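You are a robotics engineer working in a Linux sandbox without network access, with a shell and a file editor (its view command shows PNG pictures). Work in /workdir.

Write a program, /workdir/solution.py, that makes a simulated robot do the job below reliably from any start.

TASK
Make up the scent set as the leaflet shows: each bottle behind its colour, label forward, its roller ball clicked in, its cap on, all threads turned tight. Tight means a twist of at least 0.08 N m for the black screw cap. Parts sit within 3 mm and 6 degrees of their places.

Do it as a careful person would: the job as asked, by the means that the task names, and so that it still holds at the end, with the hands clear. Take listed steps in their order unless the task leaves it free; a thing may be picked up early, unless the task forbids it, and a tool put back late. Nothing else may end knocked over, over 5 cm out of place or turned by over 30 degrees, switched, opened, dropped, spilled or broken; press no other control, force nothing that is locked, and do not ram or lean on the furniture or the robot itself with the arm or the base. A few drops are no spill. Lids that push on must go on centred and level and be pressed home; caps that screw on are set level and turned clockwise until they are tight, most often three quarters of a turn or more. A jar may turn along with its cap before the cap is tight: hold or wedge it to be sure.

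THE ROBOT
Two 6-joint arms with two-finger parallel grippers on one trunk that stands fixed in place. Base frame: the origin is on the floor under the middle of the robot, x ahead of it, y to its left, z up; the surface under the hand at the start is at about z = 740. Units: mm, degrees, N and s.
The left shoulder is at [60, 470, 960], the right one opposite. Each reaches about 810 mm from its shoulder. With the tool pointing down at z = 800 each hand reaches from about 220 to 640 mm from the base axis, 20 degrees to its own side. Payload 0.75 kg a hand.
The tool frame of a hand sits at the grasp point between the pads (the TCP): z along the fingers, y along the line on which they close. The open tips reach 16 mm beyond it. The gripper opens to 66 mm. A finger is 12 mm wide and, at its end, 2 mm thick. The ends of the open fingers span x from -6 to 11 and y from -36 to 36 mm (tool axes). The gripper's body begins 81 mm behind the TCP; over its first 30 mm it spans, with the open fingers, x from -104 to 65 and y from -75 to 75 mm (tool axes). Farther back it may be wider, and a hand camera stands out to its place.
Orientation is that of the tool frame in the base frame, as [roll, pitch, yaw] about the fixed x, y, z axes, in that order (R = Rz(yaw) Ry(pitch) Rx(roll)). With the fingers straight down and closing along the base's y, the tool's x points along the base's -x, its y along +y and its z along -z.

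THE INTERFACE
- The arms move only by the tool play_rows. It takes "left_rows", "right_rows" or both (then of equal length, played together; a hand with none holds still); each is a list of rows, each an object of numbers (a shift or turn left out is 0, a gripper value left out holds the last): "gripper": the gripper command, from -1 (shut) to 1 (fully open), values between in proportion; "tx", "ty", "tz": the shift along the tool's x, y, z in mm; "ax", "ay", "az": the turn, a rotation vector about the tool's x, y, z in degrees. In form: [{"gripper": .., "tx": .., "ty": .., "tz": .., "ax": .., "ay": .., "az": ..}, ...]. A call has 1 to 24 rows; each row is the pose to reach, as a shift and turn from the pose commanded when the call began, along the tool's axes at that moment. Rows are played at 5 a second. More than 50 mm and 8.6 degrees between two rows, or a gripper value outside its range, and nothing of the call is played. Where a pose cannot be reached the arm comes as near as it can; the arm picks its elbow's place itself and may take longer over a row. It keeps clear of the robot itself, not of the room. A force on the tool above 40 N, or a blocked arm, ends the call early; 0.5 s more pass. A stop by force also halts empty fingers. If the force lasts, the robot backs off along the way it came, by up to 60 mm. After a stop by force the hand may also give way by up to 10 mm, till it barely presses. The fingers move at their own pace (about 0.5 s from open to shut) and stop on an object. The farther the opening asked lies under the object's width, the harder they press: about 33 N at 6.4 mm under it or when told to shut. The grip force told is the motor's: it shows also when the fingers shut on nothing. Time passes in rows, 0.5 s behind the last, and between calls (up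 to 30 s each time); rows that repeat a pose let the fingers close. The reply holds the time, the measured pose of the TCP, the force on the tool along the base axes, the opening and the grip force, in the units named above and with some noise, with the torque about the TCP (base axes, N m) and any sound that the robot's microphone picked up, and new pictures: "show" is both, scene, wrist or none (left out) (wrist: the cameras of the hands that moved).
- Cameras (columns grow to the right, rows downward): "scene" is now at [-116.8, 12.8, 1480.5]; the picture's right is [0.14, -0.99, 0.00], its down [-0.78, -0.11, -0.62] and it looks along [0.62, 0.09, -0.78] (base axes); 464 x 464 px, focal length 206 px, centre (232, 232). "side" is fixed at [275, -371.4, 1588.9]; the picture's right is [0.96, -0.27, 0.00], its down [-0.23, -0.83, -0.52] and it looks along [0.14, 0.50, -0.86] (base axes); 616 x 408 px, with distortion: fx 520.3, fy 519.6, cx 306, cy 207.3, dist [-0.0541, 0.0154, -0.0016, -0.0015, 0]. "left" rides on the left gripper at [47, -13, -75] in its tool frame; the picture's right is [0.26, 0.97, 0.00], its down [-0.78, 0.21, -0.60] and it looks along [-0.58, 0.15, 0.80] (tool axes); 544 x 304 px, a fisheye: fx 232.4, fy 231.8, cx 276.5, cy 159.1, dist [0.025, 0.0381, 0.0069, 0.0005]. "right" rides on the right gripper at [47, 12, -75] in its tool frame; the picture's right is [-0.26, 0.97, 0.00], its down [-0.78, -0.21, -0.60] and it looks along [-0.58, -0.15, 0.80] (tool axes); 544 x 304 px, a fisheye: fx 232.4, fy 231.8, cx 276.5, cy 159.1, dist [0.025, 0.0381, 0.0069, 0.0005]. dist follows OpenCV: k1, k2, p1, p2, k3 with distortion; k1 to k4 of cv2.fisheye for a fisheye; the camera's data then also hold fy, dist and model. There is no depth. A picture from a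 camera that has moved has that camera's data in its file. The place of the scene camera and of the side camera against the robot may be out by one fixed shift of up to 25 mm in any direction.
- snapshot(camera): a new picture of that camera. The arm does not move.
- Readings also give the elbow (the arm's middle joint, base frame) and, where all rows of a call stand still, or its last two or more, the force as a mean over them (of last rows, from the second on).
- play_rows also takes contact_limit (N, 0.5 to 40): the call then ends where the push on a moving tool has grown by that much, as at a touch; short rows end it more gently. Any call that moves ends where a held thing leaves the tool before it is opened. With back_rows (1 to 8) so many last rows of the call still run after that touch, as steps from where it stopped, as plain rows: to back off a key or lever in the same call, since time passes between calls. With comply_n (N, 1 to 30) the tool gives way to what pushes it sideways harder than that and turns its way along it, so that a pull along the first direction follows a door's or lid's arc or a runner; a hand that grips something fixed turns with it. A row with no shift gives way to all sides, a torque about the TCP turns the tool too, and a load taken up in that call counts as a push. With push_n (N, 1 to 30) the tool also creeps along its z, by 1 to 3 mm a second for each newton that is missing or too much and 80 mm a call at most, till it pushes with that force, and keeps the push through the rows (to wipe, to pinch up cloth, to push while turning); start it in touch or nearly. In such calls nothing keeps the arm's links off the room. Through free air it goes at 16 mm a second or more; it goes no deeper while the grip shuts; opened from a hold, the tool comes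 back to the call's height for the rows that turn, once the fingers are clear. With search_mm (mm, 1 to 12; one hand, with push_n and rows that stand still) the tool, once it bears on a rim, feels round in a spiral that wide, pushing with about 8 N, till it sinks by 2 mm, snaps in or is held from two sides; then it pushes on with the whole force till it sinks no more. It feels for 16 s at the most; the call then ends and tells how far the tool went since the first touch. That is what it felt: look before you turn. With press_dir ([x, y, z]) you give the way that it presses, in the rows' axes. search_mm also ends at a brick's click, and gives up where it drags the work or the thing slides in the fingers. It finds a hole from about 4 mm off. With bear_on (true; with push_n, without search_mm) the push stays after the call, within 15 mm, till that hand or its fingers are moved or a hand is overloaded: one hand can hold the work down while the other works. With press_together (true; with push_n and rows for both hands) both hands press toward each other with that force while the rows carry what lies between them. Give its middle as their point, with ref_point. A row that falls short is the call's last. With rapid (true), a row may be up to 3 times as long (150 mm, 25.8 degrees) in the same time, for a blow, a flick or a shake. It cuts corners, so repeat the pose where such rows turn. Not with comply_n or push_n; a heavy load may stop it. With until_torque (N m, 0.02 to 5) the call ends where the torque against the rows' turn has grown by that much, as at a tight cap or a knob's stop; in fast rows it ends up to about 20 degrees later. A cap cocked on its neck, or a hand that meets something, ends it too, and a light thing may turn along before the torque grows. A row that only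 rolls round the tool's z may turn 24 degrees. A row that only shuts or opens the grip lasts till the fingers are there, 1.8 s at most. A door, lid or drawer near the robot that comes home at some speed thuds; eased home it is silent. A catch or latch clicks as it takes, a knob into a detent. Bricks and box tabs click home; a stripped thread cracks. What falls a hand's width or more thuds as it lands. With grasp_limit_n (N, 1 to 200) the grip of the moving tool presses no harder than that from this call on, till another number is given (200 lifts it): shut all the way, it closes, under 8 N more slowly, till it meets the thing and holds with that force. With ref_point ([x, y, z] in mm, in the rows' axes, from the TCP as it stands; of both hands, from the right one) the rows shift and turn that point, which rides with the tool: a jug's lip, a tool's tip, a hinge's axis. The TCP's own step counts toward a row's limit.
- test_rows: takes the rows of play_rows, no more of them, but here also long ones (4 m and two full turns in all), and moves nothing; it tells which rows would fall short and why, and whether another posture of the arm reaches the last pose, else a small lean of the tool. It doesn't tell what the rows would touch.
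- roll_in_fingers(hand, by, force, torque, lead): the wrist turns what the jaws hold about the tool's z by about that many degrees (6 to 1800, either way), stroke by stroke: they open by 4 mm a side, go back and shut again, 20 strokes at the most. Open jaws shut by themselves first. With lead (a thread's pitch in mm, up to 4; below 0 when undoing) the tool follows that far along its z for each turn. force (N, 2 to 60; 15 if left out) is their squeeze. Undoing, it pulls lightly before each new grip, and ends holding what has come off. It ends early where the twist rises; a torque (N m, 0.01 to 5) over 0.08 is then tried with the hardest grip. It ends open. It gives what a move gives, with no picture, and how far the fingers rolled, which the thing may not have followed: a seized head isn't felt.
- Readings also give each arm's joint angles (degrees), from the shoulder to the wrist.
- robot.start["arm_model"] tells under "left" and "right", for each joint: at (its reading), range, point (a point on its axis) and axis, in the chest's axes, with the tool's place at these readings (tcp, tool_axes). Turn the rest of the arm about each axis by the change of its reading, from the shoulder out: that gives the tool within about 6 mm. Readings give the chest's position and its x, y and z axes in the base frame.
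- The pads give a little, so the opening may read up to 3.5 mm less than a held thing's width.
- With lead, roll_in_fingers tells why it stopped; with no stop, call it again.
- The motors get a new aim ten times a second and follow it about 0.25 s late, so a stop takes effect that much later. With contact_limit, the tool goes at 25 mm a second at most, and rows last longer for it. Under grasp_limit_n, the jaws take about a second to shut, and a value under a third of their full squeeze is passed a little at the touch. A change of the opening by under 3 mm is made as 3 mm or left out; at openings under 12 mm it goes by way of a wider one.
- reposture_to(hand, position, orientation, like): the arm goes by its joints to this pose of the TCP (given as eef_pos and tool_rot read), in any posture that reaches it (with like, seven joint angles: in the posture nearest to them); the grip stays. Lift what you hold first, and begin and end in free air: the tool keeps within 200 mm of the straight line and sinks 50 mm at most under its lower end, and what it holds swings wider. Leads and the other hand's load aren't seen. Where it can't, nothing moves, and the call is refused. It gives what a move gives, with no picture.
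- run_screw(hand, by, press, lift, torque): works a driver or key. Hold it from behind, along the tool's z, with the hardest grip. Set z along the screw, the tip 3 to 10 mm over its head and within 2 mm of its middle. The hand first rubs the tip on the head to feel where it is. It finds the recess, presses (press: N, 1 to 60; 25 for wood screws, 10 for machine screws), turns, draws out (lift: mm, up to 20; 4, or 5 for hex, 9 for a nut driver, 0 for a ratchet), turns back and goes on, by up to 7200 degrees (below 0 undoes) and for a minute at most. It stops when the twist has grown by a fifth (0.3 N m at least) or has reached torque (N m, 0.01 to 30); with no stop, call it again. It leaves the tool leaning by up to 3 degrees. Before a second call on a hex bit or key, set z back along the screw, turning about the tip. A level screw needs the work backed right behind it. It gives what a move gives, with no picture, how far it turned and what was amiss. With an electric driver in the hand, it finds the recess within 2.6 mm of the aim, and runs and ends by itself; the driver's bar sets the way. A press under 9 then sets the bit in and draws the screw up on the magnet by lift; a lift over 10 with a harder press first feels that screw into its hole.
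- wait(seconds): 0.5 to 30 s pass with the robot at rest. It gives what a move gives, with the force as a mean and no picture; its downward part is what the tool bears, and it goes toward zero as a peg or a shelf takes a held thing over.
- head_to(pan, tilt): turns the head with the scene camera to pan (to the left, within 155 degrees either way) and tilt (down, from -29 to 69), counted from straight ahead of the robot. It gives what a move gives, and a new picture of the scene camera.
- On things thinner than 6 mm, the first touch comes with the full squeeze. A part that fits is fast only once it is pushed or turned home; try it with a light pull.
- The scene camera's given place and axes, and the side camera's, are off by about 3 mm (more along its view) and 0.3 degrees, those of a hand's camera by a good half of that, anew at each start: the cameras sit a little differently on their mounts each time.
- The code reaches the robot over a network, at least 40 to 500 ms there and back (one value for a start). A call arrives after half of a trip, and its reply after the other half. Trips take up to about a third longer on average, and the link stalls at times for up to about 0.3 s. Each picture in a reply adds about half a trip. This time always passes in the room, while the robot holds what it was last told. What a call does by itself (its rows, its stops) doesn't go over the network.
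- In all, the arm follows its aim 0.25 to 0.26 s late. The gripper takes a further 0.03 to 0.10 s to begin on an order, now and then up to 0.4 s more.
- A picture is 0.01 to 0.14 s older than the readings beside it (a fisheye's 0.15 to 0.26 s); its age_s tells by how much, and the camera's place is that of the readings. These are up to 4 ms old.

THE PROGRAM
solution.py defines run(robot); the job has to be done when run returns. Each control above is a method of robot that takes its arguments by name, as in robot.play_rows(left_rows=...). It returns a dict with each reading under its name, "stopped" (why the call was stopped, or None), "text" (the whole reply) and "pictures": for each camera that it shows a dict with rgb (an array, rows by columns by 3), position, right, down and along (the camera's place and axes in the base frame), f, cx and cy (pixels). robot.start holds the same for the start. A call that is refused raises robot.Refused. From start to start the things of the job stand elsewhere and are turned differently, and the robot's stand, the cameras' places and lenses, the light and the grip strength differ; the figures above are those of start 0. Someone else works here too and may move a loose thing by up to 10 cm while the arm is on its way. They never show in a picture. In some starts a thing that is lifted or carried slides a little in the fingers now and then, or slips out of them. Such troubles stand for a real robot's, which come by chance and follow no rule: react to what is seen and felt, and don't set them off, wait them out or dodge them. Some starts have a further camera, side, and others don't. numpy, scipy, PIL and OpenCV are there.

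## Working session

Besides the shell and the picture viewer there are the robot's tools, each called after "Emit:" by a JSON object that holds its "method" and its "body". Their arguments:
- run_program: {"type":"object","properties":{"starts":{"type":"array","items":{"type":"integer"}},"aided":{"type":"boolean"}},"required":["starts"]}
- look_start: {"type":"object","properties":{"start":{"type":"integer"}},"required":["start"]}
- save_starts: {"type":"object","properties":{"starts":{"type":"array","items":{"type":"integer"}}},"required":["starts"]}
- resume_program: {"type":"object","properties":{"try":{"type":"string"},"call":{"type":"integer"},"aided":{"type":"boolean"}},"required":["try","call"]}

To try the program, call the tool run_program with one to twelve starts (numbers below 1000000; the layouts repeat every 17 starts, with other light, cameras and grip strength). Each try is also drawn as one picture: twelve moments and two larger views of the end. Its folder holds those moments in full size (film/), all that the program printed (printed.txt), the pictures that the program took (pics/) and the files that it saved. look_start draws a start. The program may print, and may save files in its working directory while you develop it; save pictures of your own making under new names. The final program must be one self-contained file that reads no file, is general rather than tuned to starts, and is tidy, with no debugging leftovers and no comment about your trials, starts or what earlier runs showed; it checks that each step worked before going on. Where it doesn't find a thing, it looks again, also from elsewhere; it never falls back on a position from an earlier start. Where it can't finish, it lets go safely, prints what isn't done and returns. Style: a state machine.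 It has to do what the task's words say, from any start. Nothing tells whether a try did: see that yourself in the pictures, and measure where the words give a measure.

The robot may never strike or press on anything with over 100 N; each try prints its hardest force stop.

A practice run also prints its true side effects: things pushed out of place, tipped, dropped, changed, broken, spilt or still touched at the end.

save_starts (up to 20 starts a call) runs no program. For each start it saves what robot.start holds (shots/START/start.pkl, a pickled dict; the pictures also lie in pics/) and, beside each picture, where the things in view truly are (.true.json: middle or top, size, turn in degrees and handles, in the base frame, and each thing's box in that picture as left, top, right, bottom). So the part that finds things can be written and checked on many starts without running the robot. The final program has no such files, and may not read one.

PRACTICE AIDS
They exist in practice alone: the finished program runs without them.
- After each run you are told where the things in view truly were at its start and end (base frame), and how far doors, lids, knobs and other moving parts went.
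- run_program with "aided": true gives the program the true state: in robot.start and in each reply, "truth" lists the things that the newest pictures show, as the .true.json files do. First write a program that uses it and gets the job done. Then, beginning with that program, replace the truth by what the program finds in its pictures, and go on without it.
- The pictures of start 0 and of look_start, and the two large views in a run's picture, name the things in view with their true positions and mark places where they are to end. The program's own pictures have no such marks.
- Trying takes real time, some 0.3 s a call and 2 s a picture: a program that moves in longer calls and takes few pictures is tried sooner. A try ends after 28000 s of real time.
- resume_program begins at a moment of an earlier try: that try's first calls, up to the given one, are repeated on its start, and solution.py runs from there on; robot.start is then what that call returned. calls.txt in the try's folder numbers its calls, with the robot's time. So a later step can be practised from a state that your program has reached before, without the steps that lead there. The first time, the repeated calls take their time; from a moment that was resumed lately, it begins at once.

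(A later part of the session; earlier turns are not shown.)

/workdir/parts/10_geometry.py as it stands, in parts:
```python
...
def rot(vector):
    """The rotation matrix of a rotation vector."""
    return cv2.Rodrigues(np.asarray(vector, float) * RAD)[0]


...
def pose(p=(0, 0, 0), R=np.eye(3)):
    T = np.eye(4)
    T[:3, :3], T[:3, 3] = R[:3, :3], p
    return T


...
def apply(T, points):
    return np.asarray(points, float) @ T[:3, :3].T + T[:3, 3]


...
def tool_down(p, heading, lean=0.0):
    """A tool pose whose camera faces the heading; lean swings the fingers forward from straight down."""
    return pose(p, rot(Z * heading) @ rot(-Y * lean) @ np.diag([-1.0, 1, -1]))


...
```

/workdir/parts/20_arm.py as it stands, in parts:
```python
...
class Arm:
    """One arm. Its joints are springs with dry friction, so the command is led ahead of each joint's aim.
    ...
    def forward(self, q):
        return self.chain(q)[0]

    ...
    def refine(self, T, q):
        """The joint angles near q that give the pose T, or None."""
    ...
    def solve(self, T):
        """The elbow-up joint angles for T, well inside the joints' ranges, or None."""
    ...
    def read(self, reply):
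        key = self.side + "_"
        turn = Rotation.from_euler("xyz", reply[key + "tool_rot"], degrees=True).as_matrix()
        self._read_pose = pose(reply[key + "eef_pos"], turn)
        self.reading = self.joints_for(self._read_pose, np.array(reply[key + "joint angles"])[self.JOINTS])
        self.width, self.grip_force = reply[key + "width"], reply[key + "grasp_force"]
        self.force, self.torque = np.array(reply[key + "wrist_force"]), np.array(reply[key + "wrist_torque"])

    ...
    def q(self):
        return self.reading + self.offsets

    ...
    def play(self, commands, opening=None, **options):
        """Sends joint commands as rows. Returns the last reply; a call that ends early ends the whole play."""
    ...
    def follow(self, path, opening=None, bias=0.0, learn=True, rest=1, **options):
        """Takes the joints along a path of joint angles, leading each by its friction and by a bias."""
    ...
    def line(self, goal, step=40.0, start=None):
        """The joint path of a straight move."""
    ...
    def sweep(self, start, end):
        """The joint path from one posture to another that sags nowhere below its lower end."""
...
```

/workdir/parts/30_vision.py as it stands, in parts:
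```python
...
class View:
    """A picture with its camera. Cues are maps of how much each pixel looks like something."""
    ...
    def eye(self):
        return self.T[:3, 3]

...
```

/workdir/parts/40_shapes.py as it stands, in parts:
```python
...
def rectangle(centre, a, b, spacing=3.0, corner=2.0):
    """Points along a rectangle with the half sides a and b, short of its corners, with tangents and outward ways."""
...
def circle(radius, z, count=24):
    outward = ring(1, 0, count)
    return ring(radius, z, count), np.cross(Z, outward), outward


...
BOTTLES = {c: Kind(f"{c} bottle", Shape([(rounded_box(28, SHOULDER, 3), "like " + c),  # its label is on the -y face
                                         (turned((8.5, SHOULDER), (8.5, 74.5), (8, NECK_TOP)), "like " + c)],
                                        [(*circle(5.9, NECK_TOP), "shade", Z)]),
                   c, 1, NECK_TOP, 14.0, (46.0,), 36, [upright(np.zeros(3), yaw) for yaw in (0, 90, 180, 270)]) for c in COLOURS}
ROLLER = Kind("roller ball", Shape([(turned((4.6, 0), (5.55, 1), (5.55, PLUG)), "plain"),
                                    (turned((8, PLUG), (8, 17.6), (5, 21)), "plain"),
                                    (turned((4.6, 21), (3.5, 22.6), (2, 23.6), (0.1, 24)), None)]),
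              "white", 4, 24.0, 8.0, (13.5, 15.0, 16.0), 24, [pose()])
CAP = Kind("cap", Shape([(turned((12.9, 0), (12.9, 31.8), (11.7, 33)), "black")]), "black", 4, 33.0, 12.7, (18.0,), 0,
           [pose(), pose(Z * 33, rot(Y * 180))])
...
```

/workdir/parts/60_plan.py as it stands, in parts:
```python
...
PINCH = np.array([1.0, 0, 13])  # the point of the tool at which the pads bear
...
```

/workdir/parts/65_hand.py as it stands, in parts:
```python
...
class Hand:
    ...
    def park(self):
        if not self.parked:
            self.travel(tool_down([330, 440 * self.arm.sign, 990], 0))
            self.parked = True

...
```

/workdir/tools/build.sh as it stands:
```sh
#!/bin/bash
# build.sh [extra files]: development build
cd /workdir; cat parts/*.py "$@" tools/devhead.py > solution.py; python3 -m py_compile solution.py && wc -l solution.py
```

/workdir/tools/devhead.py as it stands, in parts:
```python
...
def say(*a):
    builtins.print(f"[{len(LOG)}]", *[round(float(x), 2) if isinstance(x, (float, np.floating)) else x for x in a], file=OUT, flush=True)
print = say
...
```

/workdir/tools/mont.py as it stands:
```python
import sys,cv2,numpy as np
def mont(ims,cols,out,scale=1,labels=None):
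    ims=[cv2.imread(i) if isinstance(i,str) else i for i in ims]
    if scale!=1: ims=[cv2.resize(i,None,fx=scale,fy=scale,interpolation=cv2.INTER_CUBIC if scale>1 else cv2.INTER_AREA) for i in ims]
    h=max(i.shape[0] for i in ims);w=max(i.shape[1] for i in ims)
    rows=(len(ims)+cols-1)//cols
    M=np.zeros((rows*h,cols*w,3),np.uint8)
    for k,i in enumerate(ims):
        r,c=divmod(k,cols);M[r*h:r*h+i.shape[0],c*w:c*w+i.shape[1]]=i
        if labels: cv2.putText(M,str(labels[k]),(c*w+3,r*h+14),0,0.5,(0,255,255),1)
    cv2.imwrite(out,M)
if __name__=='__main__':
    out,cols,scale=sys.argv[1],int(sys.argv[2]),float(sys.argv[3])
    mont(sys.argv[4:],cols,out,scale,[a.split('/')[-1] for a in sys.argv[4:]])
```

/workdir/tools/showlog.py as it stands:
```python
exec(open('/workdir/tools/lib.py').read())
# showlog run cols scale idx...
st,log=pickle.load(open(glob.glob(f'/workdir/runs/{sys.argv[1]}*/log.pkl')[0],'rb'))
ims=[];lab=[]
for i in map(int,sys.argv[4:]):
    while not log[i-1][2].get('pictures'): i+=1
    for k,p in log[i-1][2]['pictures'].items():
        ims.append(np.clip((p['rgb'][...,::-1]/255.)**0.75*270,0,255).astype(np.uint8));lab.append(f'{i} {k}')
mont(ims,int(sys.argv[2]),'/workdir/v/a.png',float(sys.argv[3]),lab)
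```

View /workdir/runs/011_start0/film.png

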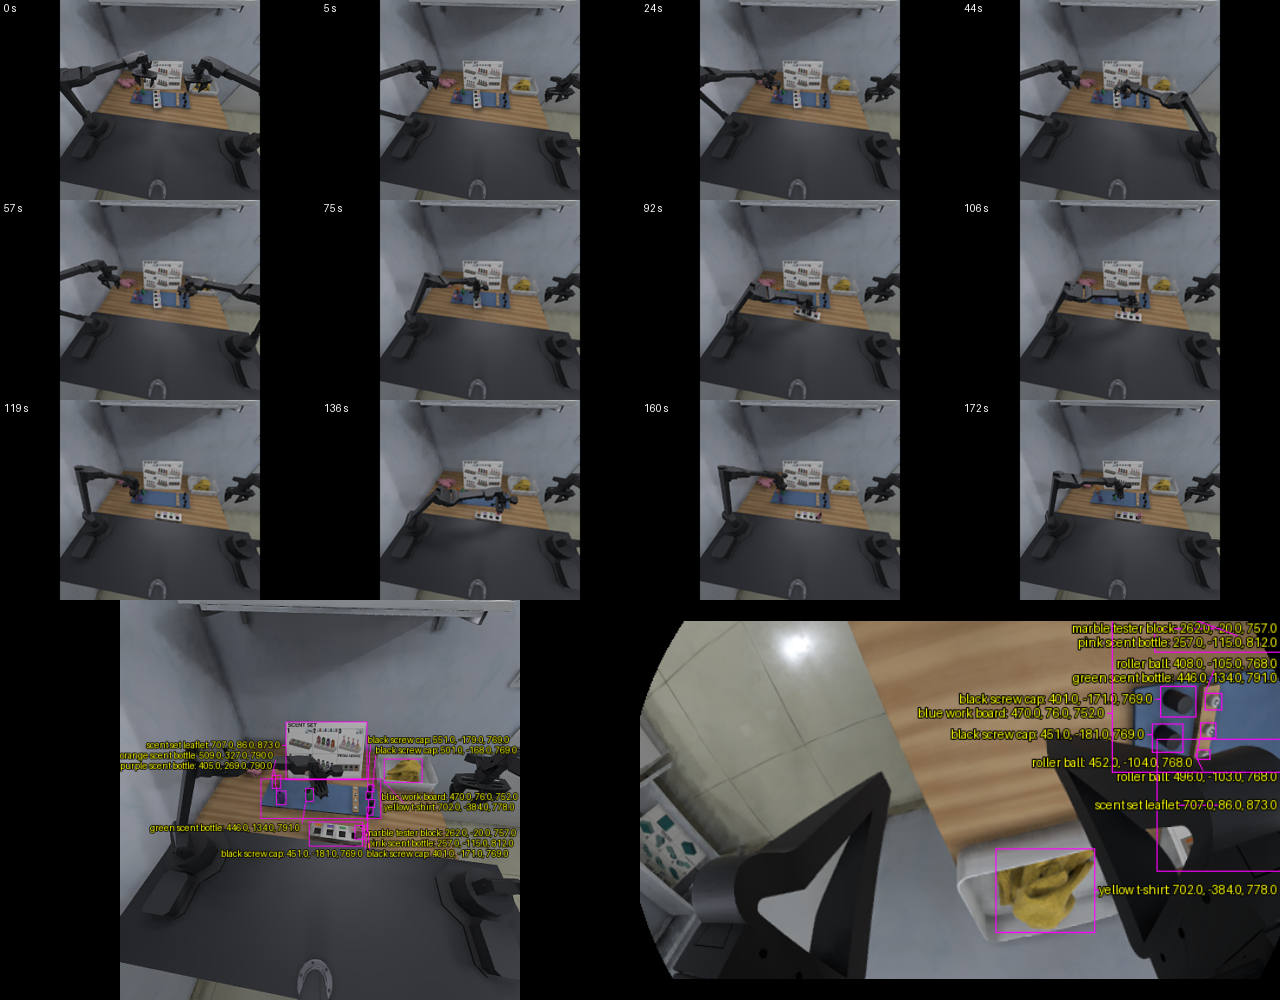

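```bash
cd /workdir && cat >> tools/lib.py <<'E'
def load(run):
    """(start, log, states) of a dev run"""
    d=glob.glob(f'/workdir/runs/{run}*')[0]
    st,log=pickle.load(open(d+'/log.pkl','rb'));return st,log,pickle.load(open(d+'/states.pkl','rb'))
def thaw(blob):
    import io
    names={'robot':None,**{k.name:k for k in [*BOTTLES.values(),ROLLER,CAP]},**{n:v for n,v in globals().items() if isinstance(v,type)}}
    u=pickle.Unpickler(io.BytesIO(blob));u.persistent_load=names.get;return u.load()
def job_at(run,call):
    st,log,S=load(run);return thaw([s for s in S if s[0]<=call][-1][2]),log
def view_at(job,log,call):
    """the View of the snapshot that was call number `call` (1-based)"""
    for k,kw,d in log[max(0,call-3):call]:
        if 'left_eef_pos' in d:
            for a in job.arms: a.read(d)
    k,kw,d=log[call-1];c=kw['camera'];return View(d['pictures'][c],dict(zip(('left','right'),job.arms)).get(c))
E
cat > tools/calls.py <<'E'
exec(open('/workdir/tools/lib.py').read())
a,b=int(sys.argv[2]),int(sys.argv[3]);job,log=job_at(sys.argv[1],b)
for i in range(a,b+1):
    k,kw,d=log[i-1]
    side='left' if 'left_rows' in kw or kw.get('hand')=='left' else 'right' if 'right_rows' in kw or kw.get('hand')=='right' else None
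    if side is None: print(i,k);continue
    arm=job.arms[side=='right'];arm.read(d);rows=kw.get(side+'_rows',[{}]);r=rows[-1]
    print(i,side[0],len(rows),np.array([r.get(x,0) for x in('tx','ty','tz')]).round(1),'->',apply(arm.T,PINCH).round(1),'q',arm.q.round(1),'w',arm.width,'F',arm.force.round(),'M',arm.torque,d['stopped'] or '')
E
python3 tools/calls.py 011 65 107 | cut -c1-200; python3 tools/showlog.py 011 2 1.2 80 92
```

```text
65 snapshot
66 l 2 [-5.7  1.9 30.6] -> [418.  321.8 818.4] q [ 28.3  22.2 106.6 -13.   56.6 121.4] w 40.0 F [ 3. -2.  5.] M [0.07 0.26 0.1 ] 
67 l 1 [-2.2  1.4  0.2] -> [416.4 325.7 817.4] q [ 28.   22.2 107.  -13.3  56.7 121.1] w 40.0 F [0. 0. 3.] M [-0.12 -0.28 -0.06] 
68 l 1 [ 5.1 -2.6 -0.5] -> [417.4 324.  816.4] q [ 28.   22.4 106.9 -13.1  56.3 121.6] w 40.0 F [-4.  2.  2.] M [0.16 0.3  0.03] 
69 l 3 [-4.7  0.4 18.8] -> [419.9 327.3 801.1] q [ 27.5  24.2 107.5 -13.6  53.6 121.7] w 40.0 F [ 2. -2.  5.] M [0.05 0.28 0.1 ] 
70 l 1 [0.4 3.8 0.2] -> [416.4 328.1 799.4] q [ 27.1  24.3 107.8 -12.5  53.8 120.7] w 40.0 F [-2. -1.  2.] M [-0.11 -0.31 -0.06] 
71 l 1 [ 2.5 -3.3 -0.8] -> [419.9 326.7 798.9] q [ 27.5  24.4 107.7 -13.6  53.  122.1] w 40.0 F [ 1. -0.  5.] M [0.03 0.26 0.15] 
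72 l 1 [-1.   1.9 -0.3] -> [419.4 327.3 799.6] q [ 28.   24.4 107.7 -14.8  53.4 122.9] w 40.0 F [ 1. -1.  2.] M [-0.26 -0.18  0.03] 
73 l 1 [ 0.2  0.7 -0.1] -> [418.6 328.2 800. ] q [ 28.   24.4 107.7 -14.8  53.8 122.9] w 40.0 F [0. 2. 2.] M [-0.09 -0.29 -0.11] 
74 l 2 [0. 0. 0.] -> [418.1 328.9 799.9] q [ 28.   24.4 107.7 -14.9  54.  123.2] w 26.8 F [1. 0. 3.] M [-0.17 -0.1   0.05] 
75 l 4 [ -3.7  -6.4 -42.9] -> [417.  328.4 829.1] q [ 28.   20.9 106.6 -13.9  58.7 121.5] w 26.8 F [-0.  0. -9.] M [-0.08 -0.29 -0.04] 
76 l 3 [ -9.3   0.8 -58.9] -> [416.7 329.8 890.9] q [ 28.   14.4 102.8 -13.   68.5 118.8] w 26.8 F [ 2. -0. -9.] M [-0.03 -0.28 -0.06] 
77 l 24 [273.   19.7 -38. ] -> [385.1  53.  890.9] q [53.1 35.  68.3 -3.  72.3 35.2] w 26.8 F [-11.  14.  -2.] M [-0.19 -0.28  0.  ] 
78 l 17 [  77.6 -185.2    9.2] -> [ 256.8 -102.5  887.4] q [ 69.8  48.8  44.4   3.5  75.6 -20.6] w 26.8 F [-10.  24.  -3.] M [-0.11 -0.18  0.05] 
79 l 3 [12.7  0.7 43.6] -> [ 256.4 -103.4  846.3] q [ 69.8  49.9  50.3   3.9  68.  -21.4] w 26.8 F [ 1. -2.  4.] M [ 0.31 -0.02 -0.02] 
80 snapshot
81 l 3 [-0.6 -0.9  6.8] -> [ 252.9 -104.3  825.9] q [ 70.2  50.1  54.    3.9  63.1 -20.7] w 26.8 F [  5. -12.  -2.] M [ 0.17  0.03 -0.01] 
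82 l 1 [ 4.1 -3.3  0.1] -> [ 250.9 -100.9  823.2] q [ 70.3  50.2  54.3   4.   63.7 -20.7] w 26.8 F [  8. -19.  -3.] M [-0.14 -0.21 -0.02] 
83 l 1 [-11.5   8.6  -9.4] -> [ 252.3 -104.6  826. ] q [ 70.3  50.1  54.1   3.9  62.9 -21. ] w 26.8 F [ 0. -1. -7.] M [ 0.2   0.   -0.03] 
84 l 1 [-0.  -6.5  0.7] -> [ 250.4 -105.3  828.3] q [ 70.4  50.1  53.6   4.2  63.6 -20.7] w 26.8 F [ 3. -5. -5.] M [ 0.18  0.07 -0.05] 
85 l 1 [7.3 5.1 5. ] -> [ 253.6 -102.3  823.5] q [ 70.   50.1  54.5   4.3  62.9 -21.4] w 26.8 F [  9. -25.  -4.] M [ 0.31 -0.02 -0.07] 
86 l 1 [-6.8 -3.7 -4.9] -> [ 252.1 -104.   826.5] q [ 70.2  50.   54.1   4.2  63.2 -20.9] w 26.8 F [-1.  3. -8.] M [-0.31 -0.09  0.03] 
87 l 1 [ 0.2 -0.7  0.1] -> [ 251.  -104.7  826.9] q [ 70.2  50.1  54.    4.4  63.3 -21.3] w 26.8 F [  3. -10.  -6.] M [ 0.01 -0.12  0.01] 
88 l 7 [21.5  4.2 44.3] -> [ 253.4 -112.1  821.8] q [ 70.2  50.2  55.2   4.9  59.3 -21.3] w 26.8 F [ 1. -1. 21.] M [ 0.69  0.03 -0.08] 
89 l 2 [-19.9   0.4 -29.5] -> [ 254.  -112.6  823. ] q [ 70.1  50.1  55.2   4.9  59.3 -21.4] w 26.8 F [-6. 16. -2.] M [-0.15 -0.05  0.04] 
90 l 2 [0. 0. 0.] -> [ 255.  -113.6  825.8] q [ 70.2  50.   54.7   4.6  59.5 -21. ] w 39.8 F [-7. 18.  0.] M [-0.3   0.    0.05] 
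91 l 5 [ -3.7   0.3 -53.5] -> [ 254.3 -100.   866. ] q [ 69.8  44.2  58.    4.3  62.1 -21.1] w 39.8 F [  8. -22.  -3.] M [-0.31  0.    0.1 ] 
92 snapshot
93 l 15 [ 362.3  253.4 -103.7] -> [496.2 279.  845.6] q [23.2 23.7 97.9  1.3 45.8 -2.4] w 39.8 F [14. -6. -3.] M [ 0.14  0.24 -0.02] 
94 snapshot
95 l 2 [  9.8 -11.8  13. ] -> [490.1 270.9 844.1] q [24.4 23.8 98.   1.2 46.1 -3.3] w 39.8 F [ 2. -1.  4.] M [-0.14 -0.05  0.1 ] 
96 snapshot
97 l 2 [-7.6  5.5 23.3] -> [496.  269.4 819.6] q [24.4 27.1 97.8  0.8 42.8 -2.3] w 39.8 F [-10.   5.   2.] M [0.   0.3  0.07] 
98 l 1 [ 3.1  0.5 -0.1] -> [495.1 269.5 819.6] q [24.4 27.1 97.8  1.1 43.1 -3.2] w 39.8 F [-8.  2.  1.] M [-0.02 -0.3  -0.04] 
99 l 1 [ 0.3  1.1 -0.1] -> [495.5 271.8 819.2] q [24.1 27.1 97.9  1.3 43.1 -3.7] w 39.8 F [-7.  3.  0.] M [-0.01 -0.31 -0.05] 
100 l 1 [-2.4 -2.9  0.1] -> [496.1 271.3 819.8] q [24.2 27.1 97.8  0.9 43.1 -3. ] w 39.8 F [-5.  2.  2.] M [0.   0.26 0.02] 
101 l 4 [ 0.5 -0.  19.3] -> [500.2 268.3 801.3] q [24.3 29.6 97.7  0.9 40.  -2.9] w 39.8 F [-5.  3.  4.] M [0.01 0.32 0.02] 
102 l 1 [8.2 0.2 4.2] -> [497.4 268.8 798.8] q [24.4 29.7 98.3  1.  39.8 -2.7] w 39.8 F [ 2. -0.  4.] M [-0.11 -0.09  0.06] 
103 l 1 [-5.6  0.2 -3.3] -> [496.7 269.6 798.8] q [24.5 29.6 98.2  0.5 40.1 -2.8] w 39.8 F [-12.   4.   1.] M [-0.07 -0.25  0.03] 
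104 l 1 [-3.2  2.6 -0.1] -> [499.1 268.6 799. ] q [24.4 29.8 97.9  0.6 39.9 -2.8] w 39.8 F [-12.   4.   4.] M [ 0.1   0.29 -0.01] 
105 l 2 [0. 0. 0.] -> [501.2 267.8 799.5] q [24.4 29.8 97.9  0.6 39.3 -2.6] w 26.8 F [-2.  1.  2.] M [ 0.13  0.25 -0.05] 
106 l 4 [-15.5  -2.6 -42.7] -> [502.2 267.5 830.2] q [24.4 26.5 96.7  0.5 43.4 -2.1] w 26.8 F [  0.  -0. -10.] M [-0.13 -0.28  0.06] 
107 l 13 [ 102.8 -395.6  -12.2] -> [393.9  65.1 840.9] q [ 49.4  32.6  83.3   3.3  52.2 -15.1] w 0.0 F [-5.  4. -2.] M [-0.29 -0.12  0.08] stopped in row 6 (left hand): the held thing left the tool; t
```

View /workdir/v/a.png

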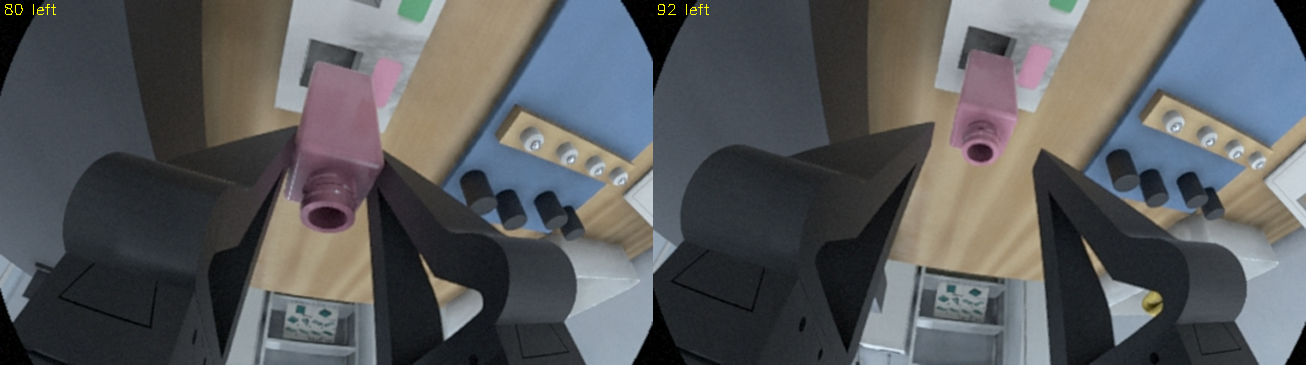

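```bash
cd /workdir && cat >> tools/lib.py <<'E'
def joint_log(run,side):
    """per call of that arm: (call, rows, command, reading, reply)"""
    st,log,S=load(run);arm=Arm(types.SimpleNamespace(start=st),side);C=arm.forward(arm.reading);cq=arm.reading.copy();out=[]
    for i,(k,kw,d) in enumerate(log):
        if side+'_rows' not in kw: continue
        r=kw[side+'_rows'][-1];C=C@pose([r.get(x,0) for x in('tx','ty','tz')],rot([r.get(x,0) for x in('ax','ay','az')]));arm.read(d)
        if d['stopped']: C=arm.forward(arm.reading)
        cq=arm.refine(C,arm.reading);out.append((i+1,len(kw[side+'_rows']),cq,arm.reading.copy(),d))
    return out
E
cat > tools/jl.py <<'E'
exec(open('/workdir/tools/lib.py').read())
J=joint_log(sys.argv[1],sys.argv[2]);a,b=int(sys.argv[3]),int(sys.argv[4])
f=lambda v:' '.join('%6.2f'%x for x in v)
for p,n in zip(J,J[1:]):
    if a<=n[0]<=b: print('%3d %2d dc'%n[:2],f(n[2]-p[2]),'| dq',f(n[3]-p[3]),'| lag',f(n[2]-n[3]))
E
python3 tools/jl.py 011 left 62 106
```

```text
 62 15 dc -41.80 -22.21  39.59 -13.21 -12.67  48.49 | dq -41.13 -20.91  38.96 -12.11 -12.84  48.29 | lag  -0.47  -1.00   0.35  -0.64  -0.11   0.09
 64  2 dc   1.64   1.90  -1.21  -0.19   0.71  -1.03 | dq   1.31   0.54  -0.34  -0.22   0.32  -0.74 | lag  -0.14   0.36  -0.52  -0.61   0.28  -0.20
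 66  2 dc  -1.24   2.84   2.29  -0.61  -4.50   2.45 | dq  -0.88   2.75   1.33  -0.51  -4.01   2.02 | lag  -0.51   0.45   0.44  -0.70  -0.21   0.24
 67  1 dc  -0.18   0.00  -0.00  -0.00   0.61  -0.64 | dq  -0.27  -0.05   0.41  -0.27   0.13  -0.27 | lag  -0.42   0.50   0.03  -0.44   0.27  -0.13
 68  1 dc   0.48   0.00  -0.00   0.00  -1.23   0.92 | dq   0.04   0.18  -0.12   0.19  -0.38   0.52 | lag   0.02   0.32   0.15  -0.63  -0.58   0.26
 69  3 dc  -0.88   2.01   1.03  -0.64  -2.56   0.21 | dq  -0.56   1.81   0.64  -0.54  -2.75   0.09 | lag  -0.30   0.52   0.54  -0.73  -0.39   0.38
 70  1 dc  -0.29   0.00  -0.00   1.51   0.79  -1.43 | dq  -0.34   0.08   0.21   1.11   0.29  -0.98 | lag  -0.26   0.44   0.33  -0.33   0.11  -0.07
 71  1 dc   0.82   0.00  -0.00  -1.78  -0.90   1.82 | dq   0.39   0.13  -0.04  -1.14  -0.84   1.40 | lag   0.18   0.31   0.37  -0.97   0.05   0.35
 72  1 dc   0.32   0.00  -0.00  -0.68   0.74   0.52 | dq   0.48   0.01  -0.01  -1.14   0.44   0.79 | lag   0.01   0.30   0.38  -0.51   0.35   0.08
 73  1 dc   0.08  -0.00   0.00  -0.00   0.19   0.20 | dq  -0.02  -0.00  -0.05  -0.01   0.40  -0.02 | lag   0.11   0.30   0.43  -0.50   0.14   0.31
 74  2 dc  -0.00   0.00  -0.00   0.00   0.00  -0.00 | dq   0.00   0.02   0.02  -0.13   0.18   0.29 | lag   0.11   0.28   0.41  -0.37  -0.04   0.02
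 75  4 dc   0.00  -5.05  -2.02   0.94   4.86  -1.73 | dq   0.03  -3.55  -1.10   1.06   4.62  -1.67 | lag   0.08  -1.22  -0.52  -0.48   0.20  -0.05
 76  3 dc  -0.00  -6.02  -3.98   1.23   9.77  -2.65 | dq  -0.01  -6.43  -3.77   0.86   9.81  -2.70 | lag   0.09  -0.81  -0.73  -0.10   0.16   0.01
 77 24 dc  25.18  21.64 -34.31  10.39   3.78 -83.86 | dq  25.13  20.55 -34.55   9.99   3.86 -83.58 | lag   0.14   0.27  -0.49   0.30   0.09  -0.27
 78 17 dc  16.78  13.28 -22.77   6.81   2.54 -55.96 | dq  16.70  13.84 -23.89   6.55   3.24 -55.86 | lag   0.23  -0.29   0.63   0.55  -0.61  -0.37
 79  3 dc   0.09   1.21   6.48   0.36  -7.73  -0.79 | dq   0.01   1.09   5.92   0.32  -7.61  -0.80 | lag   0.31  -0.18   1.19   0.59  -0.73  -0.36
 81  3 dc   0.26  -1.31   4.16   0.14  -5.37   0.94 | dq   0.37   0.22   3.70   0.06  -4.87   0.69 | lag   0.21  -1.72   1.66   0.67  -1.23  -0.11
 82  1 dc   0.14  -0.00   0.00   0.00   1.39  -0.00 | dq   0.05   0.06   0.29   0.05   0.63   0.02 | lag   0.29  -1.77   1.36   0.62  -0.47  -0.13
 83  1 dc  -0.57  -0.00  -1.83   0.14  -0.74  -0.66 | dq   0.01  -0.12  -0.18  -0.05  -0.78  -0.26 | lag  -0.29  -1.65  -0.30   0.81  -0.43  -0.53
 84  1 dc   0.57   0.00  -0.00   0.00   0.50   0.86 | dq   0.10   0.03  -0.51   0.26   0.68   0.23 | lag   0.18  -1.68   0.22   0.55  -0.61   0.10
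 85  1 dc  -0.64   0.00   1.29   0.18  -0.58  -0.99 | dq  -0.42   0.00   0.92   0.16  -0.75  -0.69 | lag  -0.04  -1.68   0.58   0.57  -0.45  -0.21
 86  1 dc   0.44  -0.00  -1.19   0.07   0.48   0.65 | dq   0.22  -0.06  -0.46  -0.11   0.36   0.51 | lag   0.18  -1.62  -0.15   0.74  -0.33  -0.07
 87  1 dc   0.05   0.00  -0.00  -0.00   0.12  -0.40 | dq   0.08   0.02  -0.10   0.12   0.03  -0.36 | lag   0.15  -1.64  -0.05   0.62  -0.25  -0.11
 88  7 dc  -0.40   3.26   3.10   0.31  -4.70  -0.32 | dq  -0.08   0.10   1.27   0.53  -3.92  -0.03 | lag  -0.17   1.52   1.78   0.40  -1.02  -0.40
 89  2 dc   0.18  -2.37  -1.52  -0.12   0.52   0.36 | dq  -0.04  -0.07  -0.05   0.01  -0.08  -0.13 | lag   0.05  -0.77   0.31   0.27  -0.42   0.09
 90  2 dc   0.00   0.00  -0.00  -0.00   0.00   0.00 | dq   0.02  -0.05  -0.43  -0.29   0.27   0.42 | lag   0.03  -0.73   0.74   0.57  -0.69  -0.33
 91  5 dc  -0.50  -6.65   2.42  -0.70   3.76   0.09 | dq  -0.30  -5.87   3.22  -0.35   2.60  -0.06 | lag  -0.17  -1.51  -0.05   0.21   0.46  -0.18
 93 15 dc -46.74 -20.56  40.78  -3.89 -17.20  19.32 | dq -46.66 -20.48  39.97  -2.92 -16.36  18.72 | lag  -0.24  -1.58   0.76  -0.76  -0.37   0.43
 95  2 dc   1.47   1.65   0.04   0.11   0.79  -1.59 | dq   1.23   0.07   0.11  -0.11   0.38  -0.95 | lag  -0.00  -0.00   0.69  -0.54   0.04  -0.22
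 97  2 dc  -0.30   3.57  -1.04  -0.27  -3.93   1.07 | dq   0.03   3.37  -0.20  -0.45  -3.34   1.04 | lag  -0.33   0.19  -0.15  -0.36  -0.55  -0.18
 98  1 dc  -0.08  -0.00   0.00   0.00   0.89  -0.73 | dq  -0.07   0.01  -0.05   0.36   0.29  -0.91 | lag  -0.34   0.18  -0.10  -0.72   0.05  -0.01
 99  1 dc  -0.13  -0.00   0.00  -0.00   0.10  -0.15 | dq  -0.31   0.01   0.06   0.13   0.06  -0.49 | lag  -0.16   0.18  -0.16  -0.85   0.09   0.34
100  1 dc   0.37   0.00  -0.00   0.00  -0.70   0.37 | dq   0.15  -0.02  -0.09  -0.41  -0.03   0.65 | lag   0.05   0.20  -0.07  -0.44  -0.59   0.06
101  4 dc   0.18   2.66  -0.32  -0.03  -2.47   0.32 | dq   0.13   2.52  -0.05   0.03  -3.09   0.14 | lag   0.10   0.34  -0.34  -0.50   0.04   0.23
102  1 dc   0.03   0.00   1.30  -0.11  -0.47   0.00 | dq   0.06   0.01   0.53   0.09  -0.25   0.17 | lag   0.07   0.33   0.43  -0.70  -0.19   0.07
103  1 dc   0.00  -0.00  -1.01  -0.18   0.58  -0.33 | dq   0.09  -0.02  -0.04  -0.49   0.36  -0.10 | lag  -0.02   0.35  -0.54  -0.39   0.03  -0.17
104  1 dc  -0.28   0.00  -0.00   0.00  -0.91   0.66 | dq  -0.06   0.18  -0.31   0.14  -0.28   0.02 | lag  -0.24   0.17  -0.24  -0.53  -0.60   0.47
105  2 dc  -0.00  -0.00   0.00   0.00  -0.00  -0.00 | dq  -0.00   0.01  -0.01  -0.01  -0.60   0.18 | lag  -0.25   0.16  -0.22  -0.51  -0.00   0.29
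106  4 dc   0.00  -4.91  -1.42   0.02   4.52   0.19 | dq   0.01  -3.34  -1.16  -0.15   4.19   0.52 | lag  -0.25  -1.41  -0.49  -0.35   0.33  -0.04
```

```bash
cd /workdir && cat > exp/e7.py <<'E'

def experiment(job, robot):
    f = lambda v: ' '.join('%6.2f' % x for x in v)
    arm = job.arms[0]
    job.hands[1].park() if False else job.arms[1].follow(job.arms[1].sweep(job.arms[1].q, job.arms[1].solve(tool_down([330, -440, 990], 0))))
    for goal in (tool_down([420, 325, 900], 30), tool_down([255, -70, 880], -80)):
        arm.follow(arm.sweep(arm.q, arm.solve(goal)))
        say("pose", arm.q)
        def course(tag, n=3):
            s = tag + ' ' + f(arm.command - arm.reading); last = arm.reading.copy()
            for i in range(n):
                arm.read(robot.wait(seconds=0.5)); s += ' |' + f(arm.reading - last); last = arm.reading.copy()
            say(s)
        course("arrive")
        for d in ([0.6, 0, 0, 0.8, 0.8, 0.8], [-0.8, 0, 0, -1, -1, -1], [0, 2, 1.5, 0, 0, 0], [0, -2.5, -1.5, 0, 0, 0], [0.3, 0, 0, 0.3, 0.3, 0.3], [0.3, 0, 0, 0.3, 0.3, 0.3], [0.3, 0, 0, 0.3, 0.3, 0.3]):
            before = arm.reading.copy(); arm.play([arm.command + d]); say("dc", f(d), "dq", f(arm.reading - before)); course("   lag")
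E
tools/build.sh exp/e7.py
```

```text
1707 solution.py
```

Emit:
{"method": "run_program", "body": {"starts": [0]}}

```text
start 0: the program ran to its end; ended at 85 s after 65 calls; force stops 0; side effects: none; picture: runs/012_start0/film.png
truly, at the start (base frame, mm): marble tester block middle [440.0, 108.0, 769.0], turned 13.0 degrees; pink scent bottle middle [420.0, 325.0, 790.0], turned -96.0 degrees; green scent bottle middle [500.0, 266.0, 790.0], turned 153.0 degrees; purple scent bottle middle [405.0, 269.0, 790.0], turned 75.0 degrees; orange scent bottle middle [510.0, 327.0, 790.0], turned -93.0 degrees; roller ball middle [408.0, -105.0, 768.0], turned -89.0 degrees; black screw cap middle [401.0, -171.0, 769.0], turned -89.0 degrees; roller ball middle [452.0, -104.0, 768.0], turned -89.0 degrees; black screw cap middle [451.0, -181.0, 769.0], turned -89.0 degrees; roller ball middle [496.0, -103.0, 768.0], turned -89.0 degrees; black screw cap middle [501.0, -168.0, 769.0], turned -89.0 degrees; roller ball middle [540.0, -102.0, 768.0], turned -89.0 degrees; black screw cap middle [551.0, -179.0, 769.0], turned -89.0 degrees; blue work board middle [470.0, 76.0, 752.0], turned -89.0 degrees
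truly, at the end (base frame, mm): marble tester block middle [440.0, 108.0, 769.0], turned 13.0 degrees; pink scent bottle middle [420.0, 325.0, 790.0], turned -96.0 degrees; green scent bottle middle [500.0, 266.0, 790.0], turned 153.0 degrees; purple scent bottle middle [405.0, 269.0, 790.0], turned 75.0 degrees; orange scent bottle middle [510.0, 327.0, 790.0], turned -93.0 degrees; roller ball middle [408.0, -105.0, 768.0], turned -89.0 degrees; black screw cap middle [401.0, -171.0, 769.0], turned -89.0 degrees; roller ball middle [452.0, -104.0, 768.0], turned -89.0 degrees; black screw cap middle [451.0, -181.0, 769.0], turned -89.0 degrees; roller ball middle [496.0, -103.0, 768.0], turned -89.0 degrees; black screw cap middle [501.0, -168.0, 769.0], turned -89.0 degrees; roller ball middle [540.0, -102.0, 768.0], turned -89.0 degrees; black screw cap middle [551.0, -179.0, 769.0], turned -89.0 degrees; blue work board middle [470.0, 76.0, 752.0], turned -89.0 degrees; yellow t-shirt middle [702.0, -384.0, 778.0], its own corners (two of the hem, then the upper outer ends) [[784.0, -374.0, 745.0], [713.0, -387.0, 745.0], [656.0, -283.0, 745.0], [761.0, -457.0, 745.0]], the middle of its top edge [617.0, -362.0, 747.0], 20% lying open; white washing tub middle [705.0, -374.0, 775.0], turned 91.0 degrees
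```

```bash
cd /workdir && cat runs/012_start0/out.txt | cut -c1-220
```

```text
[2] pose [ 21.76  12.9  105.26   0.91  62.34  51.81]
[5] arrive  -0.03   0.35   0.60  -0.63  -0.48   0.36 | -0.01   0.01   0.06   0.00  -0.06  -0.01 |  0.00   0.00   0.00   0.00   0.00   0.00 |  0.00   0.00   0.00   0.00   0.00   0.00
[6] dc   0.60   0.00   0.00   0.80   0.80   0.80 dq   0.46  -0.06   0.26   0.62   0.06   0.67
[9]    lag   0.12   0.40   0.28  -0.45   0.32   0.50 | -0.00  -0.03   0.06   0.00  -0.04   0.09 | -0.04   0.04  -0.05   0.09   0.08  -0.08 |  0.00   0.00   0.00   0.00   0.00   0.00
[10] dc  -0.80   0.00   0.00  -1.00  -1.00  -1.00 dq  -0.56   0.08   0.04  -0.53  -0.33  -0.82
[13]    lag  -0.08   0.31   0.23  -1.01  -0.39   0.30 |  0.05   0.05  -0.10  -0.18  -0.08   0.14 |  0.00   0.00   0.00   0.00   0.00   0.00 |  0.00   0.00   0.00   0.00   0.00   0.00
[14] dc   0.00   2.00   1.50   0.00   0.00   0.00 dq  -0.09   1.83   1.40  -0.24  -0.34  -0.14
[17]    lag  -0.05   0.44   0.43  -0.59   0.03   0.30 | -0.07   0.07  -0.03   0.01   0.10  -0.08 |  0.00   0.00   0.00   0.00   0.00   0.00 |  0.01  -0.01   0.02   0.00  -0.01   0.01
[18] dc   0.00  -2.50  -1.50   0.00   0.00   0.00 dq  -0.04  -0.53  -1.05   0.01  -0.05  -0.00
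[21]    lag   0.06  -1.58  -0.02  -0.62  -0.01   0.38 |  0.04  -0.00  -0.04  -0.09  -0.02   0.08 |  0.00   0.00   0.00   0.00   0.00   0.00 | -0.00  -0.01  -0.01  -0.00   0.02   0.00
[22] dc   0.30   0.00   0.00   0.30   0.30   0.30 dq  -0.02  -0.12  -0.04   0.07   0.08  -0.05
[25]    lag   0.35  -1.45   0.08  -0.30   0.21   0.65 |  0.01   0.01  -0.01   0.00   0.00   0.01 |  0.00   0.00   0.00   0.00   0.00   0.00 |  0.00   0.00   0.00   0.00   0.00   0.00
[26] dc   0.30   0.00   0.00   0.30   0.30   0.30 dq   0.13  -0.33  -0.03   0.43   0.38   0.43
[29]    lag   0.50  -1.12   0.11  -0.43   0.13   0.51 | -0.02  -0.00  -0.02   0.02   0.16  -0.03 |  0.00   0.00   0.00   0.00   0.00   0.00 |  0.00   0.00   0.00   0.00   0.00   0.00
[30] dc   0.30   0.00   0.00   0.30   0.30   0.30 dq   0.52  -0.08   0.05   0.02   0.02   0.51
[33]    lag   0.29  -1.05   0.08  -0.16   0.25   0.32 |  0.02   0.01  -0.01  -0.00   0.01  -0.08 |  0.00   0.00   0.00   0.00   0.00   0.00 |  0.00   0.00   0.00   0.00   0.00   0.00
[34] pose [70.34 53.81 38.2  -0.54 88.75 -9.97]
[37] arrive  -0.01  -0.69   1.60   0.23  -1.29  -0.22 |  0.00   0.00  -0.00  -0.00   0.00  -0.00 |  0.00   0.00   0.00   0.00   0.00   0.00 |  0.00   0.00   0.00   0.00   0.00   0.00
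[38] dc   0.60   0.00   0.00   0.80   0.80   0.80 dq   0.19   0.03  -0.10   0.38   0.85   0.18
[41]    lag   0.40  -0.72   1.70   0.65  -1.34   0.40 |  0.03  -0.04   0.06   0.00  -0.02   0.03 |  0.00   0.00   0.00   0.00   0.00   0.00 |  0.00   0.00   0.00   0.00   0.00   0.00
[42] dc  -0.80   0.00   0.00  -1.00  -1.00  -1.00 dq  -0.41   0.11   0.60  -0.38  -1.49  -0.50
[45]    lag  -0.01  -0.79   1.04   0.03  -0.83  -0.13 | -0.00   0.13  -0.24  -0.12   0.19  -0.10 |  0.00   0.00   0.00   0.00   0.00   0.00 |  0.00   0.00   0.00   0.00   0.00   0.00
[46] dc   0.00   2.00   1.50   0.00   0.00   0.00 dq  -0.00   2.03   0.24  -0.29   0.42   0.02
[49]    lag  -0.01  -0.94   2.54   0.44  -1.45  -0.05 | -0.00  -0.03   0.09  -0.00  -0.05  -0.00 |  0.00   0.00   0.00   0.00   0.00   0.00 |  0.00   0.00   0.00   0.00   0.00   0.00
[50] dc   0.00  -2.50  -1.50   0.00   0.00   0.00 dq   0.03  -0.22  -1.20  -0.04  -0.01   0.02
[53]    lag  -0.03  -3.19   2.15   0.48  -1.39  -0.06 | -0.03  -0.14  -0.16   0.04   0.11  -0.03 |  0.00   0.00   0.00   0.00   0.00   0.00 |  0.00   0.00   0.00   0.00   0.00   0.00
[54] dc   0.30   0.00   0.00   0.30   0.30   0.30 dq   0.20  -0.56   0.32   0.19  -0.24   0.19
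[57]    lag   0.10  -2.48   1.99   0.55  -0.97   0.08 |  0.01  -0.02   0.08   0.16   0.17   0.00 |  0.00  -0.00  -0.01   0.00   0.02  -0.00 |  0.00   0.00   0.00   0.00   0.00   0.00
[58] dc   0.30   0.00   0.00   0.30   0.30   0.30 dq   0.28   0.02  -0.05   0.01   0.04   0.38
[61]    lag   0.11  -2.48   1.98   0.68  -0.90  -0.01 |  0.01  -0.01   0.03   0.00  -0.01   0.01 |  0.00   0.00   0.00   0.00   0.00   0.00 |  0.00   0.00   0.00   0.00   0.00   0.00
[62] dc   0.30   0.00   0.00   0.30   0.30   0.30 dq   0.38  -0.12   0.26   0.26   0.21   0.37
[65]    lag   0.02  -2.34   1.69   0.72  -0.79  -0.09 |  0.01   0.03  -0.05   0.00   0.02   0.01 |  0.00   0.00   0.00   0.00   0.00   0.00 |  0.00   0.00   0.00   0.00   0.00   0.00
```

```bash
cd /workdir && cat > exp/e7.py <<'E'

def experiment(job, robot):
    f = lambda v: ' '.join('%6.2f' % x for x in v)
    arm = job.arms[0]
    arm.follow(arm.sweep(arm.q, arm.solve(tool_down([420, 325, 900], 30))))
    def trial(tag, n, fn):
        rows = []
        for i in range(n):
            fn(i); rows.append(np.r_[arm.command - arm.reading, arm.p])
        rows = np.array(rows)
        say(tag)
        for r in rows: say('   ', f(r))
    trial("zero rows", 6, lambda i: arm.play([arm.command]))
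    trial("zero rows x6", 5, lambda i: arm.play([arm.command] * 6))
    trial("tiny roll", 6, lambda i: arm.play([arm.command + [0, 0, 0, 0, 0, 0.05 * (-1) ** i]]))
    trial("big roll", 4, lambda i: arm.play([arm.command + [0, 0, 0, 0, 0, 3 * (-1) ** i]]))
    trial("pitch steps .15", 12, lambda i: arm.play([arm.command + [0, 0, 0, 0, 0.15, 0]]))
    trial("pitch ramps 1", 5, lambda i: arm.play(list(np.linspace(arm.command, arm.command + [0, 0, 0, 0, 1, 0], 9)[1:])))
E
tools/build.sh exp/e7.py
```

```text
1709 solution.py
```

Emit:
{"method": "run_program", "body": {"starts": [0], "aided": true}}

```text
start 0: the program ran to its end; ended at 51 s after 39 calls; force stops 0; side effects: none; picture: runs/013_start0/film.png
truly, at the start (base frame, mm): marble tester block middle [440.0, 108.0, 769.0], turned 13.0 degrees; pink scent bottle middle [420.0, 325.0, 790.0], turned -96.0 degrees; green scent bottle middle [500.0, 266.0, 790.0], turned 153.0 degrees; purple scent bottle middle [405.0, 269.0, 790.0], turned 75.0 degrees; orange scent bottle middle [510.0, 327.0, 790.0], turned -93.0 degrees; roller ball middle [408.0, -105.0, 768.0], turned -89.0 degrees; black screw cap middle [401.0, -171.0, 769.0], turned -89.0 degrees; roller ball middle [452.0, -104.0, 768.0], turned -89.0 degrees; black screw cap middle [451.0, -181.0, 769.0], turned -89.0 degrees; roller ball middle [496.0, -103.0, 768.0], turned -89.0 degrees; black screw cap middle [501.0, -168.0, 769.0], turned -89.0 degrees; roller ball middle [540.0, -102.0, 768.0], turned -89.0 degrees; black screw cap middle [551.0, -179.0, 769.0], turned -89.0 degrees; blue work board middle [470.0, 76.0, 752.0], turned -89.0 degrees
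truly, at the end (base frame, mm): marble tester block middle [440.0, 108.0, 769.0], turned 13.0 degrees; pink scent bottle middle [420.0, 325.0, 790.0], turned -96.0 degrees; green scent bottle middle [500.0, 266.0, 790.0], turned 153.0 degrees; purple scent bottle middle [405.0, 269.0, 790.0], turned 75.0 degrees; orange scent bottle middle [510.0, 327.0, 790.0], turned -93.0 degrees; roller ball middle [408.0, -105.0, 768.0], turned -89.0 degrees; black screw cap middle [401.0, -171.0, 769.0], turned -89.0 degrees; roller ball middle [452.0, -104.0, 768.0], turned -89.0 degrees; black screw cap middle [451.0, -181.0, 769.0], turned -89.0 degrees; roller ball middle [496.0, -103.0, 768.0], turned -89.0 degrees; black screw cap middle [501.0, -168.0, 769.0], turned -89.0 degrees; roller ball middle [540.0, -102.0, 768.0], turned -89.0 degrees; black screw cap middle [551.0, -179.0, 769.0], turned -89.0 degrees; blue work board middle [470.0, 76.0, 752.0], turned -89.0 degrees; towel middle [640.0, 516.0, 766.0], its own corners [[648.0, 423.0, 743.0], [702.0, 512.0, 743.0], [690.0, 630.0, 743.0], [589.0, 437.0, 773.0]], 20% lying open; scent set leaflet middle [707.0, 86.0, 873.0], turned -83.0 degrees
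```

```bash
cd /workdir && cat runs/013_start0/out.txt | cut -c1-220
```

```text
[7] zero rows
[7]      -0.01   0.36   0.10  -0.56  -0.06   0.25 417.90 324.40 895.40
[7]      -0.01   0.36   0.10  -0.56  -0.06   0.25 417.90 324.40 895.40
[7]      -0.01   0.36   0.10  -0.56  -0.06   0.25 417.90 324.40 895.40
[7]      -0.01   0.36   0.10  -0.56  -0.06   0.25 417.90 324.40 895.40
[7]      -0.01   0.36   0.10  -0.56  -0.06   0.25 417.90 324.40 895.40
[7]      -0.01   0.36   0.10  -0.56  -0.06   0.25 417.90 324.40 895.40
[12] zero rows x6
[12]      -0.01   0.36   0.10  -0.56  -0.06   0.25 417.90 324.40 895.40
[12]      -0.01   0.36   0.10  -0.56  -0.06   0.25 417.90 324.40 895.40
[12]      -0.01   0.36   0.10  -0.56  -0.06   0.25 417.90 324.40 895.40
[12]      -0.01   0.36   0.10  -0.56  -0.06   0.25 417.90 324.40 895.40
[12]      -0.01   0.36   0.10  -0.56  -0.06   0.25 417.90 324.40 895.40
[18] tiny roll
[18]      -0.05   0.21   0.16  -0.59  -0.11   0.28 417.80 324.10 894.70
[18]      -0.05   0.21   0.16  -0.59  -0.11   0.23 417.80 324.10 894.70
[18]      -0.05   0.22   0.17  -0.59  -0.13   0.28 417.80 324.10 894.80
[18]      -0.05   0.22   0.17  -0.59  -0.13   0.23 417.80 324.10 894.80
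[18]      -0.05   0.22   0.17  -0.59  -0.13   0.28 417.80 324.10 894.80
[18]      -0.05   0.22   0.17  -0.59  -0.13   0.23 417.80 324.10 894.80
[22] big roll
[22]      -0.05   0.23   0.15  -0.50  -0.24   0.08 417.40 324.50 894.80
[22]      -0.03   0.20   0.17  -0.60  -0.26   0.45 417.40 324.30 894.70
[22]      -0.04   0.16   0.14  -0.58  -0.23   0.64 417.30 324.40 894.30
[22]       0.03   0.11   0.15  -0.61  -0.14   0.02 417.70 324.60 894.00
[34] pitch steps .15
[34]       0.03   0.11   0.15  -0.61   0.01   0.02 417.70 324.60 894.00
[34]       0.01   0.15   0.10  -0.47   0.02   0.13 417.10 325.20 894.00
[34]       0.01   0.13   0.12  -0.55   0.10   0.28 416.90 325.00 894.00
[34]       0.02   0.16   0.08  -0.48   0.18   0.25 416.60 325.40 894.00
[34]       0.04   0.15   0.10  -0.49   0.33   0.17 416.70 325.50 894.00
[34]       0.02   0.17   0.05  -0.50  -0.14   0.16 414.40 326.20 894.00
[34]      -0.01   0.12   0.12  -0.43  -0.09   0.10 414.40 326.20 894.00
[34]      -0.01   0.12   0.12  -0.43   0.06   0.10 414.40 326.20 894.00
[34]      -0.01   0.12   0.12  -0.43   0.21   0.10 414.40 326.20 894.00
[34]      -0.01   0.12   0.12  -0.43   0.36   0.10 414.40 326.20 894.00
[34]       0.00   0.18   0.06  -0.44  -0.13   0.13 412.10 327.20 894.20
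[34]       0.00   0.18   0.06  -0.44   0.02   0.13 412.10 327.20 894.20
[39] pitch ramps 1
[39]      -0.01   0.10   0.15  -0.47   0.23   0.15 409.90 327.90 894.20
[39]       0.07   0.06   0.08  -0.44  -0.16   0.16 405.20 330.40 894.00
[39]       0.06   0.06   0.06  -0.34  -0.08   0.04 402.20 331.80 894.20
[39]       0.07   0.02   0.12  -0.37   0.12   0.10 399.90 332.70 894.50
[39]       0.03   0.08   0.02  -0.32  -0.06   0.01 395.60 334.30 895.00
```

```bash
cd /workdir && cat > exp/e7.py <<'E'

def experiment(job, robot):
    arm = job.arms[1]; D = []
    job.arms[0].follow(job.arms[0].sweep(job.arms[0].q, job.arms[0].solve(tool_down([330, 440, 990], 0))))
    arm.follow(arm.sweep(arm.q, arm.solve(tool_down([256, 5, 850], 60))))
    home = arm.command.copy(); rng = np.random.default_rng(1)
    for j, size in ((4, 1.3), (3, 1.3), (0, 0.8), (1, 2.2), (2, 2.0)):
        e = np.eye(6)[j]
        for i in range(36):
            way = -np.sign(arm.command[j] - home[j] + 1e-6)
            d = way * rng.uniform(0.15, 1.6) * size
            c, r = arm.command.copy(), arm.reading.copy(); arm.play([c + e * d] * 2)
            D.append((j, 0, c, r, arm.command.copy(), arm.reading.copy()))
        arm.play([home] * 2)
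        for i in range(20):
            c, r = arm.command.copy(), arm.reading.copy(); end = home + e * rng.uniform(-.2, .2); far = end - e * 1.5 * size
            arm.play([far, far, far, end, end] if i < 10 else [far, far, far, (far + end) / 2, end, end])
            D.append((j, 1 + (i >= 10), c, r, arm.command.copy(), arm.reading.copy()))
        arm.play([home] * 2)
    pickle.dump(D, open("steps.pkl", "wb"))
E
tools/build.sh exp/e7.py
cat > tools/t_steps.py <<'E'
import pickle,glob,sys,numpy as np,cv2
sys.path.insert(0,'/workdir/tools')
np.set_printoptions(precision=2,suppress=True,linewidth=200)
runs=sorted(glob.glob(f'/workdir/runs/{sys.argv[1]}*/steps.pkl'))
im=np.full((300*len(runs),1500,3),255,np.uint8)
for k,f in enumerate(runs):
    D=pickle.load(open(f,'rb'));print(f)
    for j in range(5):
        S=3.5 if j in(1,2) else 2
        P=lambda x,y:(int(j*300+150+x/S*145),int(k*300+150-y/S*145))
        cv2.rectangle(im,P(-S,-S),P(S,S),(0,0,0));cv2.line(im,P(-S,0),P(S,0),(200,200,200));cv2.line(im,P(0,-S),P(0,S),(200,200,200))
        for jj,m,c,r,c2,r2 in D:
            if jj==j and m==0: cv2.circle(im,P((c2-r)[j],(c2-r2)[j]),3,(0,0,255) if c2[j]>c[j] else (255,0,0),-1)
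        for m in (1,2):
            L=np.array([(d[4]-d[5]) for d in D if d[0]==j and d[1]==m]);print(j,m,'lag %.2f sd %.2f'%(L[:,j].mean(),L[:,j].std()),'others sd',L.std(0),end=' ; ')
        print()
cv2.imwrite('/workdir/v/a.png',im)
E
```

```text
1711 solution.py
```

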